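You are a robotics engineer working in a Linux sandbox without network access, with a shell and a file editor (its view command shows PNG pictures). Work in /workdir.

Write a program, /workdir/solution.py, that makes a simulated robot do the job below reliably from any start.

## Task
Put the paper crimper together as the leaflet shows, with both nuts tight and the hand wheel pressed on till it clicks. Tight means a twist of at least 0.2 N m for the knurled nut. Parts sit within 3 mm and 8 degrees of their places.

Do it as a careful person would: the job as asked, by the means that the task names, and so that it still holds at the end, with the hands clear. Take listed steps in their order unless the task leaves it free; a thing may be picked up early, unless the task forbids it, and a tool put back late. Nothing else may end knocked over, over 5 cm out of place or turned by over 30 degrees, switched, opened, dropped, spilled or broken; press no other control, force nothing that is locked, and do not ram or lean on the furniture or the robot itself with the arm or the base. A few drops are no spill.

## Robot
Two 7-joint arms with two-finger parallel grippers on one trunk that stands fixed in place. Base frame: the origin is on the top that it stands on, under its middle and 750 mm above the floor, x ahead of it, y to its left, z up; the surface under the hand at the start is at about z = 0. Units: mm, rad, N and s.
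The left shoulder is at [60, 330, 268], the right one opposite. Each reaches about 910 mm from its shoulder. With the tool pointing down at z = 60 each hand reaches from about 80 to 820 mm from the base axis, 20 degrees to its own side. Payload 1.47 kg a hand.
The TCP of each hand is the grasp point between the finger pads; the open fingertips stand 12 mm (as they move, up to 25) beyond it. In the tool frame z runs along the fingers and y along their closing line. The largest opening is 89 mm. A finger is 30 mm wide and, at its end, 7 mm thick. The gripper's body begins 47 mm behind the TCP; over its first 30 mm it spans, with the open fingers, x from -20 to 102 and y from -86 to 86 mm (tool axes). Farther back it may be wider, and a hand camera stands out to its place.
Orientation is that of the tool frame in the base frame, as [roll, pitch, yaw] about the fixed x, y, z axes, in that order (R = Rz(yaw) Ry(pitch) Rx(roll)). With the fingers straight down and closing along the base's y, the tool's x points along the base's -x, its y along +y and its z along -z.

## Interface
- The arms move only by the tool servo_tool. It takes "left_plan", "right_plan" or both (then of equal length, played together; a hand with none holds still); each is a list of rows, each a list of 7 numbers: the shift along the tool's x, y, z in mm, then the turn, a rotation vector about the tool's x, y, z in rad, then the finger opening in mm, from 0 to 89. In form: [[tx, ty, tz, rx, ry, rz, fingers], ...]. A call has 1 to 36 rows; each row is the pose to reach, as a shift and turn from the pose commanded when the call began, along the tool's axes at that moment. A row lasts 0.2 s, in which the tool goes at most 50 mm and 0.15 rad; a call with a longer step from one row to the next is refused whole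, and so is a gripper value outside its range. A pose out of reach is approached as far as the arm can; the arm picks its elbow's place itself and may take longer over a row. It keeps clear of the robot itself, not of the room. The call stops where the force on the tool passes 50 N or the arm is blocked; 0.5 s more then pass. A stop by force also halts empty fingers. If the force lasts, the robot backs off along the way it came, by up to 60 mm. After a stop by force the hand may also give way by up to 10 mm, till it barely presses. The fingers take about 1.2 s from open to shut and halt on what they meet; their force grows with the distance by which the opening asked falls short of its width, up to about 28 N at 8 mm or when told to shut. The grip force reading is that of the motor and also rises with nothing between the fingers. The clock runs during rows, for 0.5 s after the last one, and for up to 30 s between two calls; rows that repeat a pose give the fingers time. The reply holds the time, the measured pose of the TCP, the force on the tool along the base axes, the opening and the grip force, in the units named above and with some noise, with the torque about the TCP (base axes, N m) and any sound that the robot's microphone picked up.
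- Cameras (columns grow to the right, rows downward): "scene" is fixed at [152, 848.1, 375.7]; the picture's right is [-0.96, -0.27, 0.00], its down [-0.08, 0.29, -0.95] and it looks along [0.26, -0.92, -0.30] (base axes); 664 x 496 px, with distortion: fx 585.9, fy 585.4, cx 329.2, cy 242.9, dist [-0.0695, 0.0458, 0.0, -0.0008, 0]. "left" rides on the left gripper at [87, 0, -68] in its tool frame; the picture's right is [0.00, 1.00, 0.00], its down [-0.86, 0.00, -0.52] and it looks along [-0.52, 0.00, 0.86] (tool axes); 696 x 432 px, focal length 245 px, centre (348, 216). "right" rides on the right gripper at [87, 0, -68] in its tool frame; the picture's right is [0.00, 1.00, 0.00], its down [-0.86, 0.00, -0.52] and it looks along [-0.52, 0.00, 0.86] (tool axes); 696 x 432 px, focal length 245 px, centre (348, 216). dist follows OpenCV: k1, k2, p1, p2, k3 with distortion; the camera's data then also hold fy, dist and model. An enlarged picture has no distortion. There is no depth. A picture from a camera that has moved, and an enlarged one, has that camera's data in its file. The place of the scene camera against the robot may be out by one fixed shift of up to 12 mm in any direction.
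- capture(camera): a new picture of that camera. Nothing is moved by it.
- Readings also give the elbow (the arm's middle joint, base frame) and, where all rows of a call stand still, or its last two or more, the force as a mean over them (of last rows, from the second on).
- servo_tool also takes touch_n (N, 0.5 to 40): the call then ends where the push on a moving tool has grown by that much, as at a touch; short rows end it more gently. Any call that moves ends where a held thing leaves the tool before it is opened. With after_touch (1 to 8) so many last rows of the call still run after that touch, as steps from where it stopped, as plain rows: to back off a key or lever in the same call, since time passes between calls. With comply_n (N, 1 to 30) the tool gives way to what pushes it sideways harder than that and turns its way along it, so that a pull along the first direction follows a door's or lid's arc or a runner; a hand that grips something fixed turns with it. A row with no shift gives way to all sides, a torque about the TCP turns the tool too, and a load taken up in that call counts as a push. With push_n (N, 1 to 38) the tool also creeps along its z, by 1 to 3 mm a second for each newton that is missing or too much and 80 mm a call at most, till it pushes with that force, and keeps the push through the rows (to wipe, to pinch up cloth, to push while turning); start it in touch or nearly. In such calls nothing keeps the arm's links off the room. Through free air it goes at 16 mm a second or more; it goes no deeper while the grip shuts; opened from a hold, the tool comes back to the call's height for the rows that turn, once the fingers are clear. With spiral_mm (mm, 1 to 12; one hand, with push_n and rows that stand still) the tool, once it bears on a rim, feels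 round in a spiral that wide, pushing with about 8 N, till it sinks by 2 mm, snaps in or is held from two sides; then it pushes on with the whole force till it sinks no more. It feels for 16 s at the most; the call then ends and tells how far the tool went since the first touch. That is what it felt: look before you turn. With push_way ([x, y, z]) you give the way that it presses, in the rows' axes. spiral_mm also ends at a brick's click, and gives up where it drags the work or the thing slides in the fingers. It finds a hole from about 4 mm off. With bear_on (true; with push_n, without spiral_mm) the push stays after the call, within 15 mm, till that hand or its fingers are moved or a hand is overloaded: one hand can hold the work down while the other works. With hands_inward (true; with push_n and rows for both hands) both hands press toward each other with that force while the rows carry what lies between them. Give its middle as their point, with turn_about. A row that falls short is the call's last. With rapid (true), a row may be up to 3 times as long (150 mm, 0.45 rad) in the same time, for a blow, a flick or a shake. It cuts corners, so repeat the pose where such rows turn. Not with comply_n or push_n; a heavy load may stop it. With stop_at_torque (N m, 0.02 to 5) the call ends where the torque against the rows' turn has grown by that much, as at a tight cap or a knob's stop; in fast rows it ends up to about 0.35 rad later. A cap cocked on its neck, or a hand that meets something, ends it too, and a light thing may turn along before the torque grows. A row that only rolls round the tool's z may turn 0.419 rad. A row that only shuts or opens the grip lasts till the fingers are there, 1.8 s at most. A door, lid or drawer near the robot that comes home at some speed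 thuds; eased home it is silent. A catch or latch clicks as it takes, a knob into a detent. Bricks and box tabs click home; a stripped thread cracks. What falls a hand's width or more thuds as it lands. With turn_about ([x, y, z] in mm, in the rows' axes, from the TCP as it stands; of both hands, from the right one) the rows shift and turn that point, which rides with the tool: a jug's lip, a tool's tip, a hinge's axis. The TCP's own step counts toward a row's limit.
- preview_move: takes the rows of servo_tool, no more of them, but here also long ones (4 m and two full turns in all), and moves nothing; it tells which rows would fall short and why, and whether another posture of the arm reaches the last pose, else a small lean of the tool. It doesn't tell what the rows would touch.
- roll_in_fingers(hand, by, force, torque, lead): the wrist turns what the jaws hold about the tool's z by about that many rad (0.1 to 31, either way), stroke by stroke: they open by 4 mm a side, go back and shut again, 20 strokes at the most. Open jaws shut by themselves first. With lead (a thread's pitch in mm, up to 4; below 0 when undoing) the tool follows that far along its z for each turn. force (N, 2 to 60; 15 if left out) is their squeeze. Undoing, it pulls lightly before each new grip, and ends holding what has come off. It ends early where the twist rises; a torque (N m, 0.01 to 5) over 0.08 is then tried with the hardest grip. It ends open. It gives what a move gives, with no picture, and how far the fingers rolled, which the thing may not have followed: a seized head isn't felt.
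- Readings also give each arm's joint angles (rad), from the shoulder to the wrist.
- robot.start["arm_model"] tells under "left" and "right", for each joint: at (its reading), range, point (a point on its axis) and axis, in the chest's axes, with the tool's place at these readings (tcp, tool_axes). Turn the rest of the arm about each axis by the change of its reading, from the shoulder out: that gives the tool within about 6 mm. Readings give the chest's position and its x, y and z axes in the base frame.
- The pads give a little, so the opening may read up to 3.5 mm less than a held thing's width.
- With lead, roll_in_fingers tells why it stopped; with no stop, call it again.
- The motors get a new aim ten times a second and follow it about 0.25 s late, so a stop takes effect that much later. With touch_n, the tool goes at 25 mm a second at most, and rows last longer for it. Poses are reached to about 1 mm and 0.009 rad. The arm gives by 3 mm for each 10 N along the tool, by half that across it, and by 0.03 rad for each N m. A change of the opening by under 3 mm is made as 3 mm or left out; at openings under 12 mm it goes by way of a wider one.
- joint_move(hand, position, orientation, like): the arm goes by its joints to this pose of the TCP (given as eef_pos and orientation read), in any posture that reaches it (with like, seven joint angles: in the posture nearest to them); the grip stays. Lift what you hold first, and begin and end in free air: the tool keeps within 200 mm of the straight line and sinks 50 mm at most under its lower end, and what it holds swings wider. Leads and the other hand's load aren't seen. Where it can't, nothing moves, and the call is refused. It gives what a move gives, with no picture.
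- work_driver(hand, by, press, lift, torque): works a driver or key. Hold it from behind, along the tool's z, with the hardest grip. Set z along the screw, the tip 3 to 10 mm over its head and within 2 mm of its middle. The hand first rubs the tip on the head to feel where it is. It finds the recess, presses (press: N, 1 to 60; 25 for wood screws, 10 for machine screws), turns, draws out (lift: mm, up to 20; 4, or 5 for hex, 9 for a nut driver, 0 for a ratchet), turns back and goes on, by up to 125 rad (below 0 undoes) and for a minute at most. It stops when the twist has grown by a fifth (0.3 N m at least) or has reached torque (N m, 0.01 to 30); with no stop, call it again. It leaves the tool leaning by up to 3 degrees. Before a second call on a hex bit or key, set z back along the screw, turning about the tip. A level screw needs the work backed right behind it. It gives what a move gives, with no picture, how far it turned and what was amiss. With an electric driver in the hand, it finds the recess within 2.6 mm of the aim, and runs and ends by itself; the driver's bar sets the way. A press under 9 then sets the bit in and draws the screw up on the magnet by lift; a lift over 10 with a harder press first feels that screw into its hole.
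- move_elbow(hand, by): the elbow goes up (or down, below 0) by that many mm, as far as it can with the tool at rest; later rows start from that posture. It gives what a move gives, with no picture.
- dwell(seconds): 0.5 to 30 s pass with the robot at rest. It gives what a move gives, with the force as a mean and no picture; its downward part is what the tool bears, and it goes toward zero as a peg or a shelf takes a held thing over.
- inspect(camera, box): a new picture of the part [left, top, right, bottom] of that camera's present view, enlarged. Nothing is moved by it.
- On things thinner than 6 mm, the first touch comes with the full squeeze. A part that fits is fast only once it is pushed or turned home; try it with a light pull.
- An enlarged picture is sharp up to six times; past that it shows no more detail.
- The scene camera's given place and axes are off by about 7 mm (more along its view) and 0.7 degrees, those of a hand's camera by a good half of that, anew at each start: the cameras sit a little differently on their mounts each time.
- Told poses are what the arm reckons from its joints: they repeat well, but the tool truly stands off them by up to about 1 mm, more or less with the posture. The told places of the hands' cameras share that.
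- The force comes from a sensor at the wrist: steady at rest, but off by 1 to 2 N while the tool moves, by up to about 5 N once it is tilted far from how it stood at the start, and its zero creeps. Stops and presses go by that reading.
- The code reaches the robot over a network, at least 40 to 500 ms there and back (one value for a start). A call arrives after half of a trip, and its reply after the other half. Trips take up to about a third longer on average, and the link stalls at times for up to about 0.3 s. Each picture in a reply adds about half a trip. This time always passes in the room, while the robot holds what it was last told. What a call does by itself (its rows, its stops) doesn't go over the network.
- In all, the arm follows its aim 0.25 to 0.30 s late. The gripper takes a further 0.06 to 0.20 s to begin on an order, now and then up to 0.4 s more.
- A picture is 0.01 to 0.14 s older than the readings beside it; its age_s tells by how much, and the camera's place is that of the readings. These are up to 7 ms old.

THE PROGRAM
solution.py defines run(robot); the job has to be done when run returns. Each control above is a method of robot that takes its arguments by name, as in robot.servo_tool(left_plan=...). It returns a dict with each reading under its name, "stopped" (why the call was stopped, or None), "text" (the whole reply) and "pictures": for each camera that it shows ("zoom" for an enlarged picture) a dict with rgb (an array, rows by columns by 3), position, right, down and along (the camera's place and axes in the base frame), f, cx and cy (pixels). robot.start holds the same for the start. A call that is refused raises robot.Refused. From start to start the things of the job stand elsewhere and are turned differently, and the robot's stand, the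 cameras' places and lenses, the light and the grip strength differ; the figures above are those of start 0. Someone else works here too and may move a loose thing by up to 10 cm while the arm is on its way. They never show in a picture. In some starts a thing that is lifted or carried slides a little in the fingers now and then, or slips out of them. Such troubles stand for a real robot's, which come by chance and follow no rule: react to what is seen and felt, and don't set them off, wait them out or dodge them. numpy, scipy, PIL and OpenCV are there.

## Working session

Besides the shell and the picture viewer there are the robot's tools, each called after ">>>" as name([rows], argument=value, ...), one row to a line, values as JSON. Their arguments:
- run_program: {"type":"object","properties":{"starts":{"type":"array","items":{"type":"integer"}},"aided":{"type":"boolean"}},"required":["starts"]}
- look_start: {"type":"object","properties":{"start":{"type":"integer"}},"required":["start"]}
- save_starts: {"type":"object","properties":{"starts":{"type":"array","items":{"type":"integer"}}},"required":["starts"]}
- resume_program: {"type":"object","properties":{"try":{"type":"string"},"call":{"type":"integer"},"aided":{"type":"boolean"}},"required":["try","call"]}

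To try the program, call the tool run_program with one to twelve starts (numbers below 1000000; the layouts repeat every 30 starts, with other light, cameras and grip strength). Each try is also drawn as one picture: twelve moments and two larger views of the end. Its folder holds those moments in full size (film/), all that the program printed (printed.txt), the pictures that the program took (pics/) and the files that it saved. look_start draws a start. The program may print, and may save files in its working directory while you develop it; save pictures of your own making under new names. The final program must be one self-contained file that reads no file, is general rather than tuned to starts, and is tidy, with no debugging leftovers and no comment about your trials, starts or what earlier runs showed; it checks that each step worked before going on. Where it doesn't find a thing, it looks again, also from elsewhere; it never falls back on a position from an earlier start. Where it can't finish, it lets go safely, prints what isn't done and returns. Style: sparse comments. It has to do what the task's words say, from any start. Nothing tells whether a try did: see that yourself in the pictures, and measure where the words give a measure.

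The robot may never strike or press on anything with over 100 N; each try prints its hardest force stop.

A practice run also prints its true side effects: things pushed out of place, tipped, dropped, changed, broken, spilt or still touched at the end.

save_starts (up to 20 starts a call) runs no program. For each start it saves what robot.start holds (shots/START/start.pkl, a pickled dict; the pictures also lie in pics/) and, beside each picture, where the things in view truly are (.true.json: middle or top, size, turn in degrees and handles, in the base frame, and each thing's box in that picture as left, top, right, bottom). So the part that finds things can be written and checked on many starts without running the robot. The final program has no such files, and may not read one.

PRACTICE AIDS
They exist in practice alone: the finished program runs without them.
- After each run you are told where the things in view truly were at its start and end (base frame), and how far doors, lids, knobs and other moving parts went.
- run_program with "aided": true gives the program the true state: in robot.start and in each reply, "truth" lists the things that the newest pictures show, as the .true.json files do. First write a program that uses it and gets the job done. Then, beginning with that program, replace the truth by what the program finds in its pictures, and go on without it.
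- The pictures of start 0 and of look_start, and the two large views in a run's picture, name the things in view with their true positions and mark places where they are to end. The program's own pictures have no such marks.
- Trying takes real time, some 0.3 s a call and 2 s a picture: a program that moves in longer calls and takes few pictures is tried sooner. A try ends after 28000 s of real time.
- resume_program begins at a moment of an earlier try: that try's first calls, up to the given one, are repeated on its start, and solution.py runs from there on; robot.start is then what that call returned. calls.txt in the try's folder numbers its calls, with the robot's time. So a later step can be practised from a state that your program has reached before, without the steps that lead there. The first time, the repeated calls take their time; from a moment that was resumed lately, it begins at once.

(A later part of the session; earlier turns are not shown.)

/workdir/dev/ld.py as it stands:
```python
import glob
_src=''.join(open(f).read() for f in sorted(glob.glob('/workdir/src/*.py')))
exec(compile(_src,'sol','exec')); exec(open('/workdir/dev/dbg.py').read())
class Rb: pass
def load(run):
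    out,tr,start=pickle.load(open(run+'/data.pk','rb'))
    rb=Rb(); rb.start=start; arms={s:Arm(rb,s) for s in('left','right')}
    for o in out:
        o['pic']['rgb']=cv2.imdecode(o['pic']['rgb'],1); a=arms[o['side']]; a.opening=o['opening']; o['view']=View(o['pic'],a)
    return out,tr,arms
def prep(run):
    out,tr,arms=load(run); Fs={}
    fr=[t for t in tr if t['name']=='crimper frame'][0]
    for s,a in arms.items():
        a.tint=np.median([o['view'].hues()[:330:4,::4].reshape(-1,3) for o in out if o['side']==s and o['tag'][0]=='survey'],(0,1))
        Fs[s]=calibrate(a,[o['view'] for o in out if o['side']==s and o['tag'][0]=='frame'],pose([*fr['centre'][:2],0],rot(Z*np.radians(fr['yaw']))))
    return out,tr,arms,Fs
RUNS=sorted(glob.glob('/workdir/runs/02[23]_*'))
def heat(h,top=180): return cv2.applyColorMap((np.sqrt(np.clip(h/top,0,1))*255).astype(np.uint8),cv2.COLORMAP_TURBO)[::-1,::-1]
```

```bash
cd /workdir && ls runs | tail -5; ls runs/030* ; for d in runs/030/*/; do echo "== $d"; head -c 900 $d/printed.txt; done; cat dev/rv.py; cat dev/plantest.py
```

```text
030_start77
030_start78
030_start80
031_start71
032_start71
runs/030_start60:
calls.txt
film
film.png
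loads.pk
log.txt
pics
printed.txt
solution.py
v0046_survey.png
v0055_locate.jpg
v0063_pick.jpg
v0065_load.jpg
v0066_frame.jpg
v0069_load.jpg
v0070_frame.jpg
v0077_frame.jpg
v0078_seated.jpg
v0087_locate.jpg
v0096_pick.jpg
v0098_load.jpg
v0099_frame.jpg
v0102_load.jpg
v0103_frame.jpg
v0110_frame.jpg
v0111_seated.jpg
v0120_locate.jpg
v0128_pick.jpg
v0130_load.jpg
v0131_frame.jpg
v0134_load.jpg
v0135_frame.jpg
v0142_frame.jpg
v0143_seated.jpg
v0152_locate.jpg
v0160_pick.jpg
v0162_load.jpg
v0163_frame.jpg
v0166_load.jpg
v0167_frame.jpg
v0174_frame.jpg
v0175_seated.jpg
v0185_locate.jpg
v0193_pick.jpg
v0195_load.jpg
v0196_frame.jpg
v0199_load.jpg
v0200_frame.jpg
v0207_frame.jpg
v0208_seated.jpg
v0217_locate.jpg
v0225_pick.jpg
v0227_load.jpg
v0241_locate.jpg
v0249_pick.jpg
v0251_load.jpg
v0252_frame.jpg
v0255_load.jpg
v0256_frame.jpg
v0263_frame.jpg
v0264_seated.jpg
v0273_locate.jpg
v0281_pick.jpg
v0286_load.jpg
v0287_frame.jpg
v0290_load.jpg
v0291_frame.jpg
v0298_frame.jpg
v0299_seated.jpg
v0308_locate.jpg
v0317_pick_fail.jpg
v0362_survey.png
v0371_locate.jpg
v0379_pick.jpg
v0381_load.jpg
v0382_frame.jpg
v0385_load.jpg
v0386_frame.jpg
v0395_frame.jpg
v0437_frame.jpg
v0438_seated.jpg
v0447_locate.jpg
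v0455_pick.jpg
v0457_load.jpg
v0471_locate.jpg
v0479_pick.jpg
v0481_load.jpg
v0482_frame.jpg
v0485_load.jpg
v0486_frame.jpg
v0495_frame.jpg
v0537_frame.jpg
v0538_seated.jpg
v0548_locate.jpg
v0556_pick.jpg
v0558_load.jpg
v0559_frame.jpg
v0561_frame.jpg
v0562_stub.jpg
v0564_load.jpg
v0589_locate.jpg
v0597_pick.jpg
v0599_load.jpg
v0600_frame.jpg
v0602_frame.jpg
v0603_stub.jpg
v0605_load.jpg
v0630_locate.jpg
v0638_pick.jpg
v0640_load.jpg
v0641_frame.jpg
v0643_frame.jpg
v0644_stub.jpg
v0646_load.jpg
v0671_locate.jpg
v0680_pick_fail.jpg
v0724_survey.png
v0734_locate.jpg
v0743_pick_fail.jpg
v0787_survey.png
v0797_locate.jpg
v0805_pick.jpg
v0807_load.jpg
v0808_frame.jpg
v0810_frame.jpg
v0811_stub.jpg
v0813_load.jpg
v0839_locate.jpg
v0847_pick.jpg
v0849_load.jpg
v0850_frame.jpg
v0852_frame.jpg
v0853_stub.jpg
v0855_load.jpg
v0880_locate.jpg
v0890_pick_fail.jpg
v0935_survey.png
v0945_locate.jpg
v0953_pick.jpg
v0955_load.jpg
v0956_frame.jpg
v0958_frame.jpg
v0959_stub.jpg
v0961_load.jpg

runs/030_start61:
calls.txt
film
film.png
loads.pk
log.txt
pics
printed.txt
solution.py
v0046_survey.png
v0055_locate.jpg
v0059_pick_fail.jpg
v0069_locate.jpg
v0078_locate.jpg
v0086_pick.jpg
v0088_load.jpg
v0089_frame.jpg
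v0092_load.jpg
v0093_frame.jpg
v0100_frame.jpg
v0101_seated.jpg
v0110_locate.jpg
v0123_locate.jpg
v0136_locate.jpg
v0144_pick.jpg
v0146_load.jpg
v0160_locate.jpg
v0168_pick.jpg
v0170_load.jpg
v0171_frame.jpg
v0174_load.jpg
v0175_frame.jpg
v0182_frame.jpg
v0183_seated.jpg
v0193_locate.jpg
v0201_pick.jpg
v0203_load.jpg
v0204_frame.jpg
v0207_load.jpg
v0208_frame.jpg
v0215_frame.jpg
v0216_seated.jpg
v0225_locate.jpg
v0233_pick.jpg
v0235_load.jpg
v0236_frame.jpg
v0239_load.jpg
v0240_frame.jpg
v0247_frame.jpg
v0248_seated.jpg
v0258_locate.jpg
v0266_pick.jpg
v0268_load.jpg
v0269_frame.jpg
v0272_load.jpg
v0273_frame.jpg
v0280_frame.jpg
v0281_seated.jpg
v0290_locate.jpg
v0298_pick.jpg
v0300_load.jpg
v0301_frame.jpg
v0304_load.jpg
v0305_frame.jpg
v0312_frame.jpg
v0313_seated.jpg
v0322_locate.jpg
v0330_pick.jpg
v0332_load.jpg
v0333_frame.jpg
v0336_load.jpg
v0337_frame.jpg
v0344_frame.jpg
v0345_seated.jpg
v0354_locate.jpg
v0362_pick.jpg
v0364_load.jpg
v0365_frame.jpg
v0368_load.jpg
v0369_frame.jpg
v0378_frame.jpg
v0420_frame.jpg
v0421_seated.jpg
v0430_locate.jpg
v0438_pick.jpg
v0440_load.jpg
v0441_frame.jpg
v0444_load.jpg
v0445_frame.jpg
v0454_frame.jpg
v0496_frame.jpg
v0497_seated.jpg
v0507_locate.jpg
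v0515_pick.jpg
v0520_load.jpg
v0521_frame.jpg
v0523_frame.jpg
v0524_stub.jpg
v0526_load.jpg
v0547_frame.jpg
v0548_seated.jpg

runs/030_start63:
calls.txt
film
film.png
loads.pk
log.txt
pics
printed.txt
solution.py
v0046_survey.png
v0055_locate.jpg
v0063_pick.jpg
v0065_load.jpg
v0066_frame.jpg
v0069_load.jpg
v0070_frame.jpg
v0077_frame.jpg
v0078_seated.jpg
v0087_locate.jpg
v0095_pick.jpg
v0097_load.jpg
v0098_frame.jpg
v0101_load.jpg
v0102_frame.jpg
v0109_frame.jpg
v0110_seated.jpg
v0120_locate.jpg
v0128_pick.jpg
v0130_load.jpg
v0131_frame.jpg
v0134_load.jpg
v0135_frame.jpg
v0142_frame.jpg
v0143_seated.jpg
v0152_locate.jpg
v0160_pick.jpg
v0162_load.jpg
v0163_frame.jpg
v0166_load.jpg
v0167_frame.jpg
v0174_frame.jpg
v0175_seated.jpg
v0185_locate.jpg
v0193_pick.jpg
v0195_load.jpg
v0209_locate.jpg
v0213_pick_fail.jpg
v0223_locate.jpg
v0232_locate.jpg
v0240_pick.jpg
v0242_load.jpg
v0243_frame.jpg
v0246_load.jpg
v0247_frame.jpg
v0254_frame.jpg
v0255_seated.jpg
v0264_locate.jpg
v0272_pick.jpg
v0274_load.jpg
v0275_frame.jpg
v0278_load.jpg
v0279_frame.jpg
v0286_frame.jpg
v0287_seated.jpg
v0296_locate.jpg
v0304_pick.jpg
v0306_load.jpg
v0307_frame.jpg
v0310_load.jpg
v0311_frame.jpg
v0318_frame.jpg
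v0319_seated.jpg
v0328_locate.jpg
v0336_pick.jpg
v0338_load.jpg
v0339_frame.jpg
v0342_load.jpg
v0343_frame.jpg
v0352_frame.jpg
v0394_frame.jpg
v0395_seated.jpg
v0404_locate.jpg
v0412_pick.jpg
v0414_load.jpg
v0415_frame.jpg
v0418_load.jpg
v0419_frame.jpg
v0428_frame.jpg
v0472_frame.jpg
v0486_frame.jpg
v0487_seated.jpg
v0497_locate.jpg
v0505_pick.jpg
v0507_load.jpg
v0508_frame.jpg
v0510_frame.jpg
v0511_stub.jpg
v0513_load.jpg
v0532_frame.jpg
v0535_frame.jpg
v0538_frame.jpg
v0539_seated.jpg
v0582_survey.png
v0591_locate.jpg
v0635_survey.png
v0644_locate.jpg

runs/030_start64:
calls.txt
film
film.png
loads.pk
log.txt
pics
printed.txt
solution.py
v0046_survey.png
v0055_locate.jpg
v0063_pick.jpg
v0065_load.jpg
v0066_frame.jpg
v0069_load.jpg
v0070_frame.jpg
v0077_frame.jpg
v0078_seated.jpg
v0087_locate.jpg
v0095_pick.jpg
v0097_load.jpg
v0111_locate.jpg
v0119_pick.jpg
v0121_load.jpg
v0135_locate.jpg
v0143_pick.jpg
v0145_load.jpg
v0146_frame.jpg
v0149_load.jpg
v0150_frame.jpg
v0157_frame.jpg
v0158_seated.jpg
v0168_locate.jpg
v0176_pick.jpg
v0178_load.jpg
v0179_frame.jpg
v0182_load.jpg
v0183_frame.jpg
v0190_frame.jpg
v0191_seated.jpg
v0200_locate.jpg
v0208_pick.jpg
v0210_load.jpg
v0211_frame.jpg
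v0214_load.jpg
v0215_frame.jpg
v0223_frame.jpg
v0224_seated.jpg
v0234_locate.jpg
v0242_pick.jpg
v0244_load.jpg
v0245_frame.jpg
v0248_load.jpg
v0249_frame.jpg
v0256_frame.jpg
v0257_seated.jpg
v0266_locate.jpg
v0274_pick.jpg
v0276_load.jpg
v0277_frame.jpg
v0280_load.jpg
v0281_frame.jpg
v0288_frame.jpg
v0289_seated.jpg
v0298_locate.jpg
v0306_pick.jpg
v0308_load.jpg
v0309_frame.jpg
v0312_load.jpg
v0313_frame.jpg
v0320_frame.jpg
v0321_seated.jpg
v0330_locate.jpg
v0338_pick.jpg
v0340_load.jpg
v0341_frame.jpg
v0344_load.jpg
v0345_frame.jpg
v0354_frame.jpg
v0396_frame.jpg
v0397_seated.jpg
v0406_locate.jpg
v0414_pick.jpg
v0416_load.jpg
v0417_frame.jpg
v0420_load.jpg
v0421_frame.jpg
v0430_frame.jpg
v0472_frame.jpg
v0473_seated.jpg
v0483_locate.jpg
v0491_pick.jpg
v0493_load.jpg
v0494_frame.jpg
v0496_frame.jpg
v0497_stub.jpg
v0499_load.jpg
v0518_frame.jpg
v0521_frame.jpg
v0522_seated.jpg

runs/030_start65:
calls.txt
film
film.png
loads.pk
log.txt
pics
printed.txt
solution.py
v0046_survey.png
v0055_locate.jpg
v0063_pick.jpg
v0065_load.jpg
v0066_frame.jpg
v0069_load.jpg
v0070_frame.jpg
v0077_frame.jpg
v0078_seated.jpg
v0087_locate.jpg
v0095_pick.jpg
v0097_load.jpg
v0111_locate.jpg
v0119_pick.jpg
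v0121_load.jpg
v0122_frame.jpg
v0125_load.jpg
v0126_frame.jpg
v0133_frame.jpg
v0134_seated.jpg
v0144_locate.jpg
v0152_pick.jpg
v0157_load.jpg
v0158_frame.jpg
v0161_load.jpg
v0162_frame.jpg
v0169_frame.jpg
v0170_seated.jpg
v0179_locate.jpg
v0187_pick.jpg
v0189_load.jpg
v0190_frame.jpg
v0193_load.jpg
v0194_frame.jpg
v0202_frame.jpg
v0203_seated.jpg
v0213_locate.jpg
v0221_pick.jpg
v0223_load.jpg
v0237_locate.jpg
v0245_pick.jpg
v0247_load.jpg
v0248_frame.jpg
v0251_load.jpg
v0252_frame.jpg
v0259_frame.jpg
v0260_seated.jpg
v0269_locate.jpg
v0277_pick.jpg
v0279_load.jpg
v0280_frame.jpg
v0283_load.jpg
v0284_frame.jpg
v0291_frame.jpg
v0292_seated.jpg
v0301_locate.jpg
v0309_pick.jpg
v0311_load.jpg
v0312_see_frame_fail.jpg
v0362_survey.png
v0371_locate.jpg
v0379_pick.jpg
v0381_load.jpg
v0382_see_frame_fail.jpg
v0432_survey.png
v0441_locate.jpg
v0449_pick.jpg
v0451_load.jpg
v0452_see_frame_fail.jpg
v0502_survey.png
v0511_locate.jpg
v0519_pick.jpg
v0521_load.jpg
v0522_see_frame_fail.jpg
v0572_survey.png
v0581_locate.jpg
v0589_pick.jpg
v0591_load.jpg
v0592_see_frame_fail.jpg
v0642_survey.png
v0651_locate.jpg
v0659_pick.jpg
v0661_load.jpg
v0662_see_frame_fail.jpg
v0712_survey.png
v0721_locate.jpg
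v0729_pick.jpg
v0731_load.jpg
v0732_see_frame_fail.jpg
v0782_survey.png
v0791_locate.jpg
v0799_pick.jpg
v0801_load.jpg
v0802_see_frame_fail.jpg
v0852_survey.png
v0861_locate.jpg
v0869_pick.jpg
v0871_load.jpg
v0872_see_frame_fail.jpg
v0922_survey.png
v0931_locate.jpg
v0939_pick.jpg
v0941_load.jpg
v0942_see_frame_fail.jpg

runs/030_start66:
calls.txt
film
film.png
loads.pk
log.txt
pics
printed.txt
solution.py
v0046_survey.png
v0055_locate.jpg
v0059_pick_fail.jpg
v0069_locate.jpg
v0078_locate.jpg
v0086_pick.jpg
v0090_load.jpg
v0091_frame.jpg
v0094_load.jpg
v0095_frame.jpg
v0102_frame.jpg
v0103_seated.jpg
v0112_locate.jpg
v0120_pick.jpg
v0122_load.jpg
v0137_locate.jpg
v0145_pick.jpg
v0147_load.jpg
v0161_locate.jpg
v0169_pick.jpg
v0171_load.jpg
v0172_frame.jpg
v0175_load.jpg
v0176_frame.jpg
v0183_frame.jpg
v0184_seated.jpg
v0194_locate.jpg
v0202_pick.jpg
v0204_load.jpg
v0205_frame.jpg
v0208_load.jpg
v0209_frame.jpg
v0216_frame.jpg
v0217_seated.jpg
v0226_locate.jpg
v0234_pick.jpg
v0236_load.jpg
v0237_frame.jpg
v0240_load.jpg
v0241_frame.jpg
v0248_frame.jpg
v0249_seated.jpg
v0259_locate.jpg
v0267_pick.jpg
v0269_load.jpg
v0270_frame.jpg
v0273_load.jpg
v0274_frame.jpg
v0281_frame.jpg
v0282_seated.jpg
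v0291_locate.jpg
v0299_pick.jpg
v0301_load.jpg
v0302_frame.jpg
v0305_load.jpg
v0306_frame.jpg
v0313_frame.jpg
v0314_seated.jpg
v0323_locate.jpg
v0331_pick.jpg
v0333_load.jpg
v0334_see_frame_fail.jpg
v0385_survey.png
v0394_locate.jpg
v0402_pick.jpg
v0404_load.jpg
v0405_see_frame_fail.jpg
v0455_survey.png
v0464_locate.jpg
v0472_pick.jpg
v0474_load.jpg
v0475_see_frame_fail.jpg
v0525_survey.png
v0534_locate.jpg
v0542_pick.jpg
v0544_load.jpg
v0545_see_frame_fail.jpg
v0595_survey.png
v0604_locate.jpg
v0612_pick.jpg
v0614_load.jpg
v0615_see_frame_fail.jpg
v0666_survey.png
v0675_locate.jpg
v0683_pick.jpg
v0685_load.jpg
v0686_see_frame_fail.jpg
v0736_survey.png
v0745_locate.jpg
v0753_pick.jpg
v0755_load.jpg
v0756_see_frame_fail.jpg
v0806_survey.png
v0815_locate.jpg
v0823_pick.jpg
v0825_load.jpg
v0826_see_frame_fail.jpg
v0876_survey.png
v0885_locate.jpg
v0893_pick.jpg
v0895_load.jpg
v0896_see_frame_fail.jpg

runs/030_start70:
calls.txt
film
film.png
loads.pk
log.txt
pics
printed.txt
solution.py
v0046_survey.png
v0055_locate.jpg
v0063_pick.jpg
v0065_load.jpg
v0066_frame.jpg
v0069_load.jpg
v0070_frame.jpg
v0077_frame.jpg
v0078_seated.jpg
v0087_locate.jpg
v0095_pick.jpg
v0097_load.jpg
v0112_locate.jpg
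v0120_pick.jpg
v0122_load.jpg
v0123_frame.jpg
v0126_load.jpg
v0127_frame.jpg
v0134_frame.jpg
v0135_seated.jpg
v0145_locate.jpg
v0153_pick.jpg
v0157_load.jpg
v0158_frame.jpg
v0161_load.jpg
v0162_frame.jpg
v0169_frame.jpg
v0170_seated.jpg
v0179_locate.jpg
v0187_pick.jpg
v0189_load.jpg
v0190_frame.jpg
v0193_load.jpg
v0194_frame.jpg
v0201_frame.jpg
v0202_seated.jpg
v0212_locate.jpg
v0220_pick.jpg
v0222_load.jpg
v0223_frame.jpg
v0226_load.jpg
v0227_frame.jpg
v0231_load.jpg
v0232_frame.jpg
v0239_frame.jpg
v0240_seated.jpg
v0249_locate.jpg
v0257_pick.jpg
v0259_load.jpg
v0260_frame.jpg
v0263_load.jpg
v0264_frame.jpg
v0271_frame.jpg
v0272_seated.jpg
v0281_locate.jpg
v0290_pick.jpg
v0292_load.jpg
v0293_frame.jpg
v0296_load.jpg
v0297_frame.jpg
v0301_load.jpg
v0302_frame.jpg
v0318_frame.jpg
v0319_seated.jpg
v0329_locate.jpg
v0337_pick.jpg
v0339_load.jpg
v0340_frame.jpg
v0343_load.jpg
v0344_frame.jpg
v0353_frame.jpg
v0395_frame.jpg
v0396_seated.jpg
v0405_locate.jpg
v0413_pick.jpg
v0415_load.jpg
v0416_frame.jpg
v0419_load.jpg
v0420_frame.jpg
v0429_frame.jpg
v0471_frame.jpg
v0472_seated.jpg
v0482_locate.jpg
v0490_pick.jpg
v0492_load.jpg
v0493_frame.jpg
v0495_frame.jpg
v0496_stub.jpg
v0498_load.jpg
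v0502_load.jpg
v0525_frame.jpg
v0526_seated.jpg

runs/030_start71:
calls.txt
film
film.png
loads.pk
log.txt
pics
printed.txt
solution.py
v0046_survey.png
v0055_locate.jpg
v0063_pick.jpg
v0065_load.jpg
v0066_frame.jpg
v0069_load.jpg
v0070_frame.jpg
v0077_frame.jpg
v0078_seated.jpg
v0087_locate.jpg
v0092_pick_fail.jpg
v0102_locate.jpg
v0115_locate.jpg
v0123_pick.jpg
v0125_load.jpg
v0126_set_down_fail.jpg
v0142_locate.jpg
v0150_pick.jpg
v0152_load.jpg
v0166_locate.jpg
v0174_pick.jpg
v0176_load.jpg
v0177_frame.jpg
v0180_load.jpg
v0181_frame.jpg
v0188_frame.jpg
v0189_seated.jpg
v0199_locate.jpg
v0207_pick.jpg
v0209_load.jpg
v0210_frame.jpg
v0213_load.jpg
v0214_frame.jpg
v0221_frame.jpg
v0222_seated.jpg
v0231_locate.jpg
v0239_pick.jpg
v0241_load.jpg
v0242_frame.jpg
v0245_load.jpg
v0246_frame.jpg
v0253_frame.jpg
v0254_seated.jpg
v0264_locate.jpg
v0268_pick_fail.jpg
v0278_locate.jpg
v0287_locate.jpg
v0295_pick.jpg
v0297_load.jpg
v0298_frame.jpg
v0301_load.jpg
v0302_frame.jpg
v0309_frame.jpg
v0310_seated.jpg
v0319_locate.jpg
v0327_pick.jpg
v0329_load.jpg
v0330_frame.jpg
v0333_load.jpg
v0334_frame.jpg
v0341_frame.jpg
v0342_seated.jpg
v0351_locate.jpg
v0360_pick.jpg
v0362_load.jpg
v0363_frame.jpg
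v0366_load.jpg
v0367_frame.jpg
v0374_frame.jpg
v0375_seated.jpg
v0385_locate.jpg
v0393_pick.jpg
v0395_load.jpg
v0396_frame.jpg
v0399_load.jpg
v0400_frame.jpg
v0409_frame.jpg
v0451_frame.jpg
v0452_seated.jpg
v0461_locate.jpg
v0469_pick.jpg
v0471_load.jpg
v0472_frame.jpg
v0475_load.jpg
v0476_frame.jpg
v0485_frame.jpg
v0527_frame.jpg
v0528_seated.jpg
v0538_locate.jpg
v0546_pick.jpg
v0568_locate.jpg
v0576_pick.jpg
v0598_locate.jpg
v0606_pick.jpg
v0628_locate.jpg
v0636_pick.jpg
v0658_locate.jpg
v0666_pick.jpg
v0688_locate.jpg
v0696_pick.jpg
v0718_locate.jpg
v0726_pick.jpg
v0748_locate.jpg
v0756_pick.jpg
v0778_locate.jpg
v0786_pick.jpg
v0807_locate.jpg
v0815_pick.jpg

runs/030_start73:
calls.txt
film
film.png
loads.pk
log.txt
pics
printed.txt
solution.py
v0046_survey.png
v0055_locate.jpg
v0063_pick.jpg
v0065_load.jpg
v0066_frame.jpg
v0069_load.jpg
v0070_frame.jpg
v0074_load.jpg
v0075_frame.jpg
v0115_insert_fail.jpg
v0131_locate.jpg
v0139_pick.jpg
v0141_load.jpg
v0142_frame.jpg
v0145_load.jpg
v0146_frame.jpg
v0150_load.jpg
v0151_frame.jpg
v0191_frame.jpg
v0192_seated.jpg
v0201_locate.jpg
v0209_pick.jpg
v0211_load.jpg
v0225_locate.jpg
v0233_pick.jpg
v0279_survey.png
v0281_frame.jpg
v0284_frame.jpg
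v0287_frame.jpg
v0288_seated.jpg
v0332_survey.png
v0341_locate.jpg
v0349_pick.jpg
v0351_load.jpg
v0352_frame.jpg
v0355_load.jpg
v0356_frame.jpg
v0363_frame.jpg
v0364_seated.jpg
v0374_locate.jpg
v0382_pick.jpg
v0384_load.jpg
v0385_frame.jpg
v0388_load.jpg
v0389_frame.jpg
v0396_frame.jpg
v0397_seated.jpg
v0406_locate.jpg
v0414_pick.jpg
v0416_load.jpg
v0417_frame.jpg
v0420_load.jpg
v0421_frame.jpg
v0428_frame.jpg
v0429_seated.jpg
v0439_locate.jpg
v0447_pick.jpg
v0449_load.jpg
v0463_locate.jpg
v0471_pick.jpg
v0473_load.jpg
v0474_frame.jpg
v0477_load.jpg
v0478_frame.jpg
v0485_frame.jpg
v0486_seated.jpg
v0495_locate.jpg
v0503_pick.jpg
v0505_load.jpg
v0505_set_down_fail.jpg
v0521_locate.jpg
v0529_pick.jpg
v0531_load.jpg
v0545_locate.jpg
v0553_pick.jpg
v0555_load.jpg
v0556_frame.jpg
v0559_load.jpg
v0560_frame.jpg
v0564_load.jpg
v0565_frame.jpg
v0584_frame.jpg
v0585_seated.jpg
v0594_locate.jpg
v0609_locate.jpg
v0624_locate.jpg
v0633_pick.jpg
v0635_load.jpg
v0636_frame.jpg
v0639_load.jpg
v0640_frame.jpg
v0644_load.jpg
v0645_frame.jpg
v0673_frame.jpg
v0674_seated.jpg
v0684_locate.jpg
v0692_pick.jpg
v0694_load.jpg
v0695_frame.jpg
v0698_load.jpg
v0699_frame.jpg
v0709_frame.jpg
v0751_frame.jpg
v0752_seated.jpg
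v0761_locate.jpg
v0769_pick.jpg
v0771_load.jpg
v0772_frame.jpg
v0775_load.jpg
v0776_frame.jpg
v0785_frame.jpg
v0827_frame.jpg
v0828_seated.jpg
v0838_locate.jpg
v0846_pick.jpg
v0892_survey.png
v0894_frame.jpg
v0897_frame.jpg
v0900_frame.jpg
v0901_seated.jpg
v0945_survey.png
v0989_survey.png

runs/030_start77:
calls.txt
film
film.png
loads.pk
log.txt
pics
printed.txt
solution.py
v0046_survey.png
v0055_locate.jpg
v0063_pick.jpg
v0065_load.jpg
v0066_frame.jpg
v0069_load.jpg
v0070_frame.jpg
v0077_frame.jpg
v0078_seated.jpg
v0087_locate.jpg
v0095_pick.jpg
v0097_load.jpg
v0098_frame.jpg
v0101_load.jpg
v0102_frame.jpg
v0109_frame.jpg
v0110_seated.jpg
v0120_locate.jpg
v0128_pick.jpg
v0130_load.jpg
v0131_frame.jpg
v0134_load.jpg
v0135_frame.jpg
v0142_frame.jpg
v0143_seated.jpg
v0152_locate.jpg
v0160_pick.jpg
v0162_load.jpg
v0163_frame.jpg
v0166_load.jpg
v0167_frame.jpg
v0174_frame.jpg
v0175_seated.jpg
v0185_locate.jpg
v0193_pick.jpg
v0195_load.jpg
v0209_locate.jpg
v0217_pick.jpg
v0219_load.jpg
v0220_frame.jpg
v0223_load.jpg
v0224_frame.jpg
v0231_frame.jpg
v0232_seated.jpg
v0241_locate.jpg
v0249_pick.jpg
v0251_load.jpg
v0252_frame.jpg
v0255_load.jpg
v0256_frame.jpg
v0263_frame.jpg
v0264_seated.jpg
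v0273_locate.jpg
v0281_pick.jpg
v0283_load.jpg
v0284_frame.jpg
v0287_load.jpg
v0288_frame.jpg
v0295_frame.jpg
v0296_seated.jpg
v0305_locate.jpg
v0313_pick.jpg
v0315_load.jpg
v0316_frame.jpg
v0319_load.jpg
v0320_frame.jpg
v0329_frame.jpg
v0371_frame.jpg
v0372_seated.jpg
v0381_locate.jpg
v0389_pick.jpg
v0391_load.jpg
v0392_frame.jpg
v0395_load.jpg
v0396_frame.jpg
v0405_frame.jpg
v0449_frame.jpg
v0463_frame.jpg
v0464_seated.jpg
v0474_locate.jpg
v0482_pick.jpg
v0484_load.jpg
v0485_frame.jpg
v0487_frame.jpg
v0488_stub.jpg
v0490_load.jpg
v0494_load.jpg
v0525_frame.jpg
v0526_seated.jpg

runs/030_start78:
calls.txt
film
film.png
loads.pk
log.txt
pics
printed.txt
solution.py
v0046_survey.png
v0055_locate.jpg
v0063_pick.jpg
v0065_load.jpg
v0066_frame.jpg
v0069_load.jpg
v0070_frame.jpg
v0077_frame.jpg
v0078_seated.jpg
v0087_locate.jpg
v0095_pick.jpg
v0097_load.jpg
v0111_locate.jpg
v0119_pick.jpg
v0121_load.jpg
v0135_locate.jpg
v0143_pick_fail.jpg
v0153_locate.jpg
v0162_locate.jpg
v0170_pick.jpg
v0172_load.jpg
v0173_frame.jpg
v0176_load.jpg
v0177_frame.jpg
v0184_frame.jpg
v0185_seated.jpg
v0195_locate.jpg
v0203_pick.jpg
v0205_load.jpg
v0206_frame.jpg
v0209_load.jpg
v0210_frame.jpg
v0218_frame.jpg
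v0219_seated.jpg
v0228_locate.jpg
v0236_pick.jpg
v0238_load.jpg
v0239_frame.jpg
v0242_load.jpg
v0243_frame.jpg
v0247_load.jpg
v0248_frame.jpg
v0255_frame.jpg
v0256_seated.jpg
v0266_locate.jpg
v0274_pick.jpg
v0276_load.jpg
v0277_frame.jpg
v0280_load.jpg
v0281_frame.jpg
v0288_frame.jpg
v0289_seated.jpg
v0298_locate.jpg
v0307_pick.jpg
v0309_load.jpg
v0310_frame.jpg
v0313_load.jpg
v0314_frame.jpg
v0318_load.jpg
v0319_frame.jpg
v0335_frame.jpg
v0336_seated.jpg
v0346_locate.jpg
v0355_pick_fail.jpg
v0400_survey.png
v0409_locate.jpg
v0417_pick.jpg
v0422_load.jpg
v0423_frame.jpg
v0426_load.jpg
v0427_frame.jpg
v0434_frame.jpg
v0435_seated.jpg
v0444_locate.jpg
v0452_pick.jpg
v0454_load.jpg
v0455_frame.jpg
v0458_load.jpg
v0459_frame.jpg
v0468_frame.jpg
v0510_frame.jpg
v0511_seated.jpg
v0520_locate.jpg
v0528_pick.jpg
v0533_load.jpg
v0534_see_frame_fail.jpg
v0584_survey.png
v0593_locate.jpg
v0601_pick.jpg
v0603_load.jpg
v0604_see_frame_fail.jpg
v0654_survey.png
v0663_locate.jpg
v0671_pick.jpg
v0673_load.jpg
v0674_see_frame_fail.jpg
v0725_survey.png
v0734_locate.jpg
v0743_locate.jpg
v0752_locate.jpg
v0761_locate.jpg
v0770_locate.jpg
v0814_survey.png
v0823_locate.jpg
v0831_pick.jpg
v0833_load.jpg
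v0834_see_frame_fail.jpg
v0885_survey.png
v0894_locate.jpg
v0903_locate.jpg
v0912_locate.jpg
v0921_locate.jpg
v0930_locate.jpg
v0974_survey.png
v0983_locate.jpg
v0992_locate.jpg
v1001_locate.jpg
v1010_locate.jpg
v1019_locate.jpg

runs/030_start80:
calls.txt
film
film.png
loads.pk
log.txt
pics
printed.txt
solution.py
v0046_survey.png
v0055_locate.jpg
v0063_pick.jpg
v0065_load.jpg
v0066_frame.jpg
v0069_load.jpg
v0070_frame.jpg
v0077_frame.jpg
v0078_seated.jpg
v0087_locate.jpg
v0095_pick.jpg
v0097_load.jpg
v0098_frame.jpg
v0101_load.jpg
v0102_frame.jpg
v0109_frame.jpg
v0110_seated.jpg
v0120_locate.jpg
v0128_pick.jpg
v0130_load.jpg
v0131_frame.jpg
v0134_load.jpg
v0135_frame.jpg
v0142_frame.jpg
v0145_frame.jpg
v0146_seated.jpg
v0155_locate.jpg
v0163_pick.jpg
v0165_load.jpg
v0166_frame.jpg
v0169_load.jpg
v0170_frame.jpg
v0174_load.jpg
v0175_frame.jpg
v0215_insert_fail.jpg
v0232_locate.jpg
v0240_pick.jpg
v0242_load.jpg
v0243_frame.jpg
v0246_load.jpg
v0247_frame.jpg
v0251_load.jpg
v0252_frame.jpg
v0292_insert_fail.jpg
v0309_locate.jpg
v0317_pick.jpg
v0319_load.jpg
v0320_frame.jpg
v0323_load.jpg
v0324_frame.jpg
v0328_load.jpg
v0329_frame.jpg
v0369_insert_fail.jpg
v0385_locate.jpg
v0393_pick.jpg
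v0395_load.jpg
v0396_frame.jpg
v0399_load.jpg
v0400_frame.jpg
v0404_load.jpg
v0405_frame.jpg
v0445_insert_fail.jpg
v0462_locate.jpg
v0470_pick.jpg
v0472_load.jpg
v0473_frame.jpg
v0476_load.jpg
v0477_frame.jpg
v0481_load.jpg
v0482_frame.jpg
v0522_insert_fail.jpg
v0539_locate.jpg
v0547_pick.jpg
v0549_load.jpg
v0550_frame.jpg
v0553_load.jpg
v0554_frame.jpg
v0558_load.jpg
v0559_frame.jpg
v0599_insert_fail.jpg
v0620_locate.jpg
v0628_pick.jpg
v0630_load.jpg
v0631_frame.jpg
v0634_load.jpg
v0635_frame.jpg
v0639_load.jpg
v0640_frame.jpg
v0680_insert_fail.jpg
v0696_locate.jpg
v0704_pick.jpg
v0706_load.jpg
v0707_frame.jpg
v0710_load.jpg
v0711_frame.jpg
v0715_load.jpg
v0716_frame.jpg
v0756_insert_fail.jpg
v0773_locate.jpg
v0781_pick.jpg
v0783_load.jpg
v0784_frame.jpg
v0787_load.jpg
v0788_frame.jpg
v0792_load.jpg
v0793_frame.jpg
v0833_insert_fail.jpg
== runs/030/*/
# loads the views of a run
import json, glob, pickle, types, os
src = ''.join(open(f).read() for f in sorted(glob.glob('/workdir/src/*.py'))); exec(src)
np.set_printoptions(precision=1, suppress=True, linewidth=200)
def loads(run):
    out = []
    with open(f'{run}/loads.pk', 'rb') as f:
        try:
            while 1: out.append(pickle.load(f))
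        except EOFError: return out
def arms_of(run):
    A = {}
    for l in loads(run):
        v = l[2]; A[v['side']] = types.SimpleNamespace(mount=v['mount'], tint=v['tint'], opening=89, side=v['side'])
    return A
def wide(run, lo, hi, A):
    V = []
    for p in sorted(glob.glob(f'{run}/pics/*.json')):
        n, side = os.path.basename(p)[:-5].split('_')
        if side in A and lo <= int(n) <= hi:
            j = json.load(open(p)); j['rgb'] = cv2.imread(p[:-4] + 'png')[:, :, ::-1].copy()
            for a, b in (('f', 'focal'), ): j.setdefault(a, j.get(b))
            v = View(j, A[side]); v.n = int(n); V.append(v)
    return V
def heat(h): return cv2.applyColorMap((np.sqrt(np.clip(h / 180, 0, 1)) * 255).astype(np.uint8), cv2.COLORMAP_TURBO)[::-1, ::-1]
PAL = np.array([[0,0,0],[120,180,220],[40,90,160],[160,160,0],[0,200,255],[60,60,60],[230,230,230],[180,150,255],[200,0,200],[0,160,0]], np.uint8)
def unpack(v):
    arm = types.SimpleNamespace(mount=v['mount'], tint=v['tint'], opening=v['opening'], side=v['side'])
    T = v['told']
    return View(dict(rgb=cv2.imdecode(v['rgb'], 1), position=T[:3, 3], right=T[:3, 0], down=T[:3, 1], along=T[:3, 2], f=v['f'], cx=v['centre'][0] + .5, cy=v['centre'][1] + .5), arm)
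def draw(v, shape, T, others=(), col=(0, 0, 255), im=None):
    im = v.rgb[:, :, ::-1].copy() if im is None else im
    M = v.match(shape, T, 1, others)
    if M is not None:
        for p in v.project(M[0])[0]: cv2.circle(im, tuple(int(round(x)) for x in p), 1, col, -1)
    return im
KIND = {k.name: k for k in KINDS}
exec(open('/workdir/dev/ld.py').read())
import sys
NAMES={'bearing block':BEARING_BLOCK,'drive roller':DRIVE,'top roller':IDLER,'pressure block':PRESSURE_BLOCK,'bridge plate':PLATE,'knurled nut':KNURLED_NUT,'hand wheel':HAND_WHEEL}
def lean(P): return round(np.degrees(np.arccos(np.clip(-P[2,2],-1,1))))
for run in RUNS[int(sys.argv[1])::int(sys.argv[2])]:
    out,tr,arms,Fs=prep(run)
    job=Job.__new__(Job); job.arms=list(arms.values()); job.frame=Fs['right']; job.built=[]; job.spurned=[]
    vs=[o['view'] for o in out if o['tag'][0]=='survey']; job.table=Table(vs)
    for o in out:
        if o['tag'][0]=='look': job.table.carve(o['view'])
    job.table.take(FRAME,job.frame)
    t0=time.time(); end=job.stub_end(); print(run[-2:],'end',end,round(time.time()-t0,1))
    steps=[(BEARING_BLOCK, in_slots(27)), (DRIVE, [roller_seat(AXLE_HEIGHT, end)]), (IDLER, [roller_seat(76, 1)]),(PRESSURE_BLOCK, in_slots(97)), (PLATE, [Seat(Z * POST_TOP, STUD_TOP - POST_TOP)]),(KNURLED_NUT, on_studs()), (HAND_WHEEL, [wheel_seat(end)])]
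    for (n,k),(_,seats) in zip(NAMES.items(),steps):
        sp=job.spots(k,vs)
        for t in tr:
            if t['name']!=n: continue
            p,yaw=min(sp,key=lambda s:np.linalg.norm(s[0]-t['centre'][:2]))
            zs=[o['view'] for o in out if o['tag'][0]=='part' and o['tag'][3]==t['centre']]
            T,s=locate(k,zs,p,yaw,job.ground(),job.standing()[:1]); txt=f"  {n[:3]} {t['centre'][:2]} t{t['tilt']} s{s:.2f}"
            if k is DRIVE:
                N,ag=locate(IDLER,[o['view'] for o in out if o['tag'][0]=='look' and o['side']=='left'],*job.spots(IDLER,vs)[0],job.ground()); txt+=f' idler {ag:.2f} {N[:3,3].round()}'
                job.table.take(TOP_ROLLER,N); job.table.put(TOP_ROLLER,N)
            for it in range(4):
                t0=time.time(); pl=job.plan(k,T,seats)
                if pl is None: txt+=' NONE'; break
                txt+=f" | {"ROUGH "*pl.rough}{pl.arm.side[0]} c{pl.cost:.1f} w{pl.width:.0f} g{pl.gap:.0f} {lean(T@pl.tool)}>{lean(pl.goal.T@pl.tool)}"
                job.table.take(k.shape,T)
                if pl.goal.seat:
                    a=pl.arm; a.kind,a.width,a.held=k,pl.width,inv(pl.tool)
                    txt+=f" drop{job.room().best_goal(a,[pl.goal])[1]:.0f} {time.time()-t0:.1f}s"; a.kind=None; break
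                txt+=f" at{pl.goal.T[:3,3].round()} {time.time()-t0:.1f}s"; T=k.tidied(pl.goal.T)
            seat=pl.goal.seat if pl and pl.goal.seat else seats[0]; seats.remove(seat); job.built.append((k,seat))
            if k is KNURLED_NUT: seat.T[2,3]=130
            print(txt,flush=True)head: cannot open 'runs/030/*//printed.txt' for reading: No such file or directory
```

```bash
cd /workdir && grep -n -A32 '^#15[5-9]' runs/030_start80/log.txt | cut -c1-170 | head -40; echo; grep -A22 '^#49[7-9]' runs/030_start63/log.txt | cut -c1-170 | head -34
```

```text
38:#155 249s locate top roller [294. 328.] -> [293.9 323.   22.7][ 71.  68. -71.] up [-1.  0. -0.] 0.61 3
39:#155 249s plan left c1.0 w29 g13 10>0 seat
40-#163 268s picked ov 0.73 0.54 op 28.9 held [-0.3  0.   0.6] F [ 0.2  0.1 -1.1]
41-#163 268s insert
42-#165 273s   load 0.65 [ 1.9 -0.2 -2. ][ 0.1  0.6 -0.3]
43-#166 273s   frame 0.60 [-0.   0.3  0.3][-0.1 -0.  -0. ]
44-#169 278s   load 0.67 [-0.2  0.   0.1][-0.1  0.1 -0.1]
45-#170 278s   frame 0.59 [-0.5 -0.7  0.1][ 0. -0. -0.]
46-#172 284s     ! servo_tool {'stopped': 'in row 19 (luch as was asked; the '} [218.5 -27.  102.4] F [0.7 0.1 1.1] op 28.9
47-#174 285s   load 0.70 [0.1 0.  0.5][-0.  -0.7  0. ]
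48-#175 285s   frame 0.59 [-0.3 -0.6  0.4][-0.1  0.1  0. ]
49-#177 289s     ! servo_tool {'stopped': 'in row 8 (lech as was asked; the c'} [218.2 -27.9 102.7] F [ 0.  -0.2  0.7] op 28.9
50-#180 294s     ! servo_tool {'stopped': 'in row 8 (lech as was asked; the c'} [218.3 -27.1 102.1] F [ 0.1 -0.4  0.5] op 28.9
51-#183 298s     ! servo_tool {'stopped': 'in row 8 (lech as was asked; the c'} [217.1 -29.3 102.3] F [-0.2 -0.2  1. ] op 28.9
52-#186 303s     ! servo_tool {'stopped': 'in row 8 (lech as was asked; the c'} [217.4 -28.3 102.1] F [ 1.6 -2.4 -0.1] op 28.9
53-#189 307s     ! servo_tool {'stopped': 'in row 8 (lech as was asked; the c'} [218.  -29.7 102.4] F [-0.7 -0.4  1. ] op 28.9
54-#192 311s     ! servo_tool {'stopped': 'in row 8 (lech as was asked; the c'} [218.1 -27.3 102.5] F [ 2.9 -1.8 -0.3] op 28.9
55-#195 316s     ! servo_tool {'stopped': 'in row 8 (lech as was asked; the c'} [217.1 -29.5 102.1] F [-0.3 -0.2  0.6] op 28.9
56-#198 320s     ! servo_tool {'stopped': 'in row 8 (lech as was asked; the c'} [217.8 -28.2 102.3] F [-0.3 -0.3  1. ] op 28.9
57-#201 325s     ! servo_tool {'stopped': 'in row 8 (lech as was asked; the c'} [216.8 -29.3 102.6] F [ 2.6 -1.7 -0.7] op 28.9
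58-#204 329s     ! servo_tool {'stopped': 'in row 8 (lech as was asked; the c'} [217.8 -27.7 102.2] F [ 1.2 -2.5  0.5] op 28.9
59-#207 333s     ! servo_tool {'stopped': 'in row 8 (lech as was asked; the c'} [216.8 -29.  102.1] F [ 0.4 -0.9  0.8] op 28.9
60-#210 338s     ! servo_tool {'stopped': 'in row 8 (lech as was asked; the c'} [217.2 -28.7 102.4] F [ 3.4 -2.9 -1.4] op 28.9
61-#213 342s     ! servo_tool {'stopped': 'in row 8 (lech as was asked; the c'} [217.4 -29.2 102. ] F [-0.3 -0.2  0.5] op 28.9
62-#215 346s insert FAILED it does not go in 0.59
63->>> top roller: it does not go in
64-#216 347s set_down
65-#219 358s     ! servo_tool {'stopped': 'in row 13 (luch as was asked; the '} [297.4 324.7  42.9] F [ 0.4 -0.2  0.4] op 28.9
66-#220 359s   release [330.1 137.3  23.2][ 109.   32. -109.] F [ 0.5 -0.2  0.5] lean 10
67-#232 371s locate top roller [294.  323.5] -> [293.9 325.3  22.2][-68.  70.  68.] up [-1.  0.  0.] 0.60 3
68-#232 371s plan left c1.0 w29 g13 10>0 seat
69-#240 391s picked ov 0.73 0.47 op 28.9 held [-0.3  0.   0.3] F [ 0.  -0.3 -1.1]
70-#240 391s insert
71-#242 393s   load 0.63 [ 2.8 -0.2 -2.9][ 0.1  0.7 -0.2]

#497 1072s locate hand wheel [348. 224.] -> [349.7 220.7  24.8][ 0.  0. 35.] up [0. 0. 1.] 0.57 3
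#497 1072s plan left c2.7 w45 g13 60>33 seat
#505 1097s picked ov 0.95 0.89 op 44.5 held [0.3 0.  0. ] F [ 0.9 -0.4 -1.3]
#505 1097s insert
#507 1102s   load 0.85 [ 0.2 -0.3  0.1][ 0.6  0.  -0.7]
#508 1102s   frame 0.69 [ 1.5  0.8 -0.7][ 0.2 -0.4  0.1]
#510 1106s   frame 0.66 [-0.1 -1.3  0.7][0.  0.1 0.2]
#511 1106s   stub 0.65 [-80.8   0.6  47.8]
#513 1110s   load 0.85 [ 0.  0. -0.][ 0.1  0.  -0.2]
#515 1116s   press
#516 1118s        press [299.9 -81.   57.1] F [-0.1 -1.1 -0.4] 1.1 M [-7. -8. -4.]
#517 1119s        press [299.6 -80.9  57.3] F [-0.2 -3.9 -1.2] 3.9 M [-10.  -9.  -4.]
#518 1121s        press [299.3 -81.1  57.2] F [ 0.3 -5.2 -0.5] 5.2 M [-8. -9. -6.]
#519 1122s        press [298.4 -80.8  58.4] F [ 1.8 -9.7 -1. ] 9.9 M [-16.  -7.  -4.]
#520 1124s        press [298.3 -80.5  59.3] F [  2.6 -13.1  -0.7] 13.4 M [-19.  -7.  -3.]
#521 1125s        press [297.3 -79.5  59.5] F [  3.3 -17.5  -2.6] 17.8 M [-25.  -7.  -4.]
#521 1125s       ! servo_tool {'heard': 'snap'} [297.3 -79.5  59.5] F [  3.3 -17.5  -2.6] op 44.5
#522 1127s        press [298.3 -79.4  59.2] F [  0.9 -12.1  -2.1] 12.1 M [-32. -10.  11.]
#523 1128s      press [297.7 -79.   59.6] F [  3.2 -18.3  -2.9] 18.6 M [-27.  -9.   3.]
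#524 1130s      press [297.  -77.8  59.8] F [  3.6 -18.7  -2.8] 19.0 M [-33. -11.  -4.]
#525 1131s      press [296.8 -74.8  59.9] F [  3.6 -18.8  -2.8] 19.1 M [-30. -10.  -3.]
#526 1133s      press [296.2 -71.8  59.7] F [  2.8 -16.6  -2.5] 16.8 M [-30. -12.  -2.]
#527 1134s      press [296.9 -71.7  58.4] F [  0.8 -10.8  -1.4] 10.8 M [-23. -10.   2.]
#527 1134s   release [-70.3   1.1  49.8][ 23. -87. -24.] F [  0.8 -10.8  -1.4] lean 32
```

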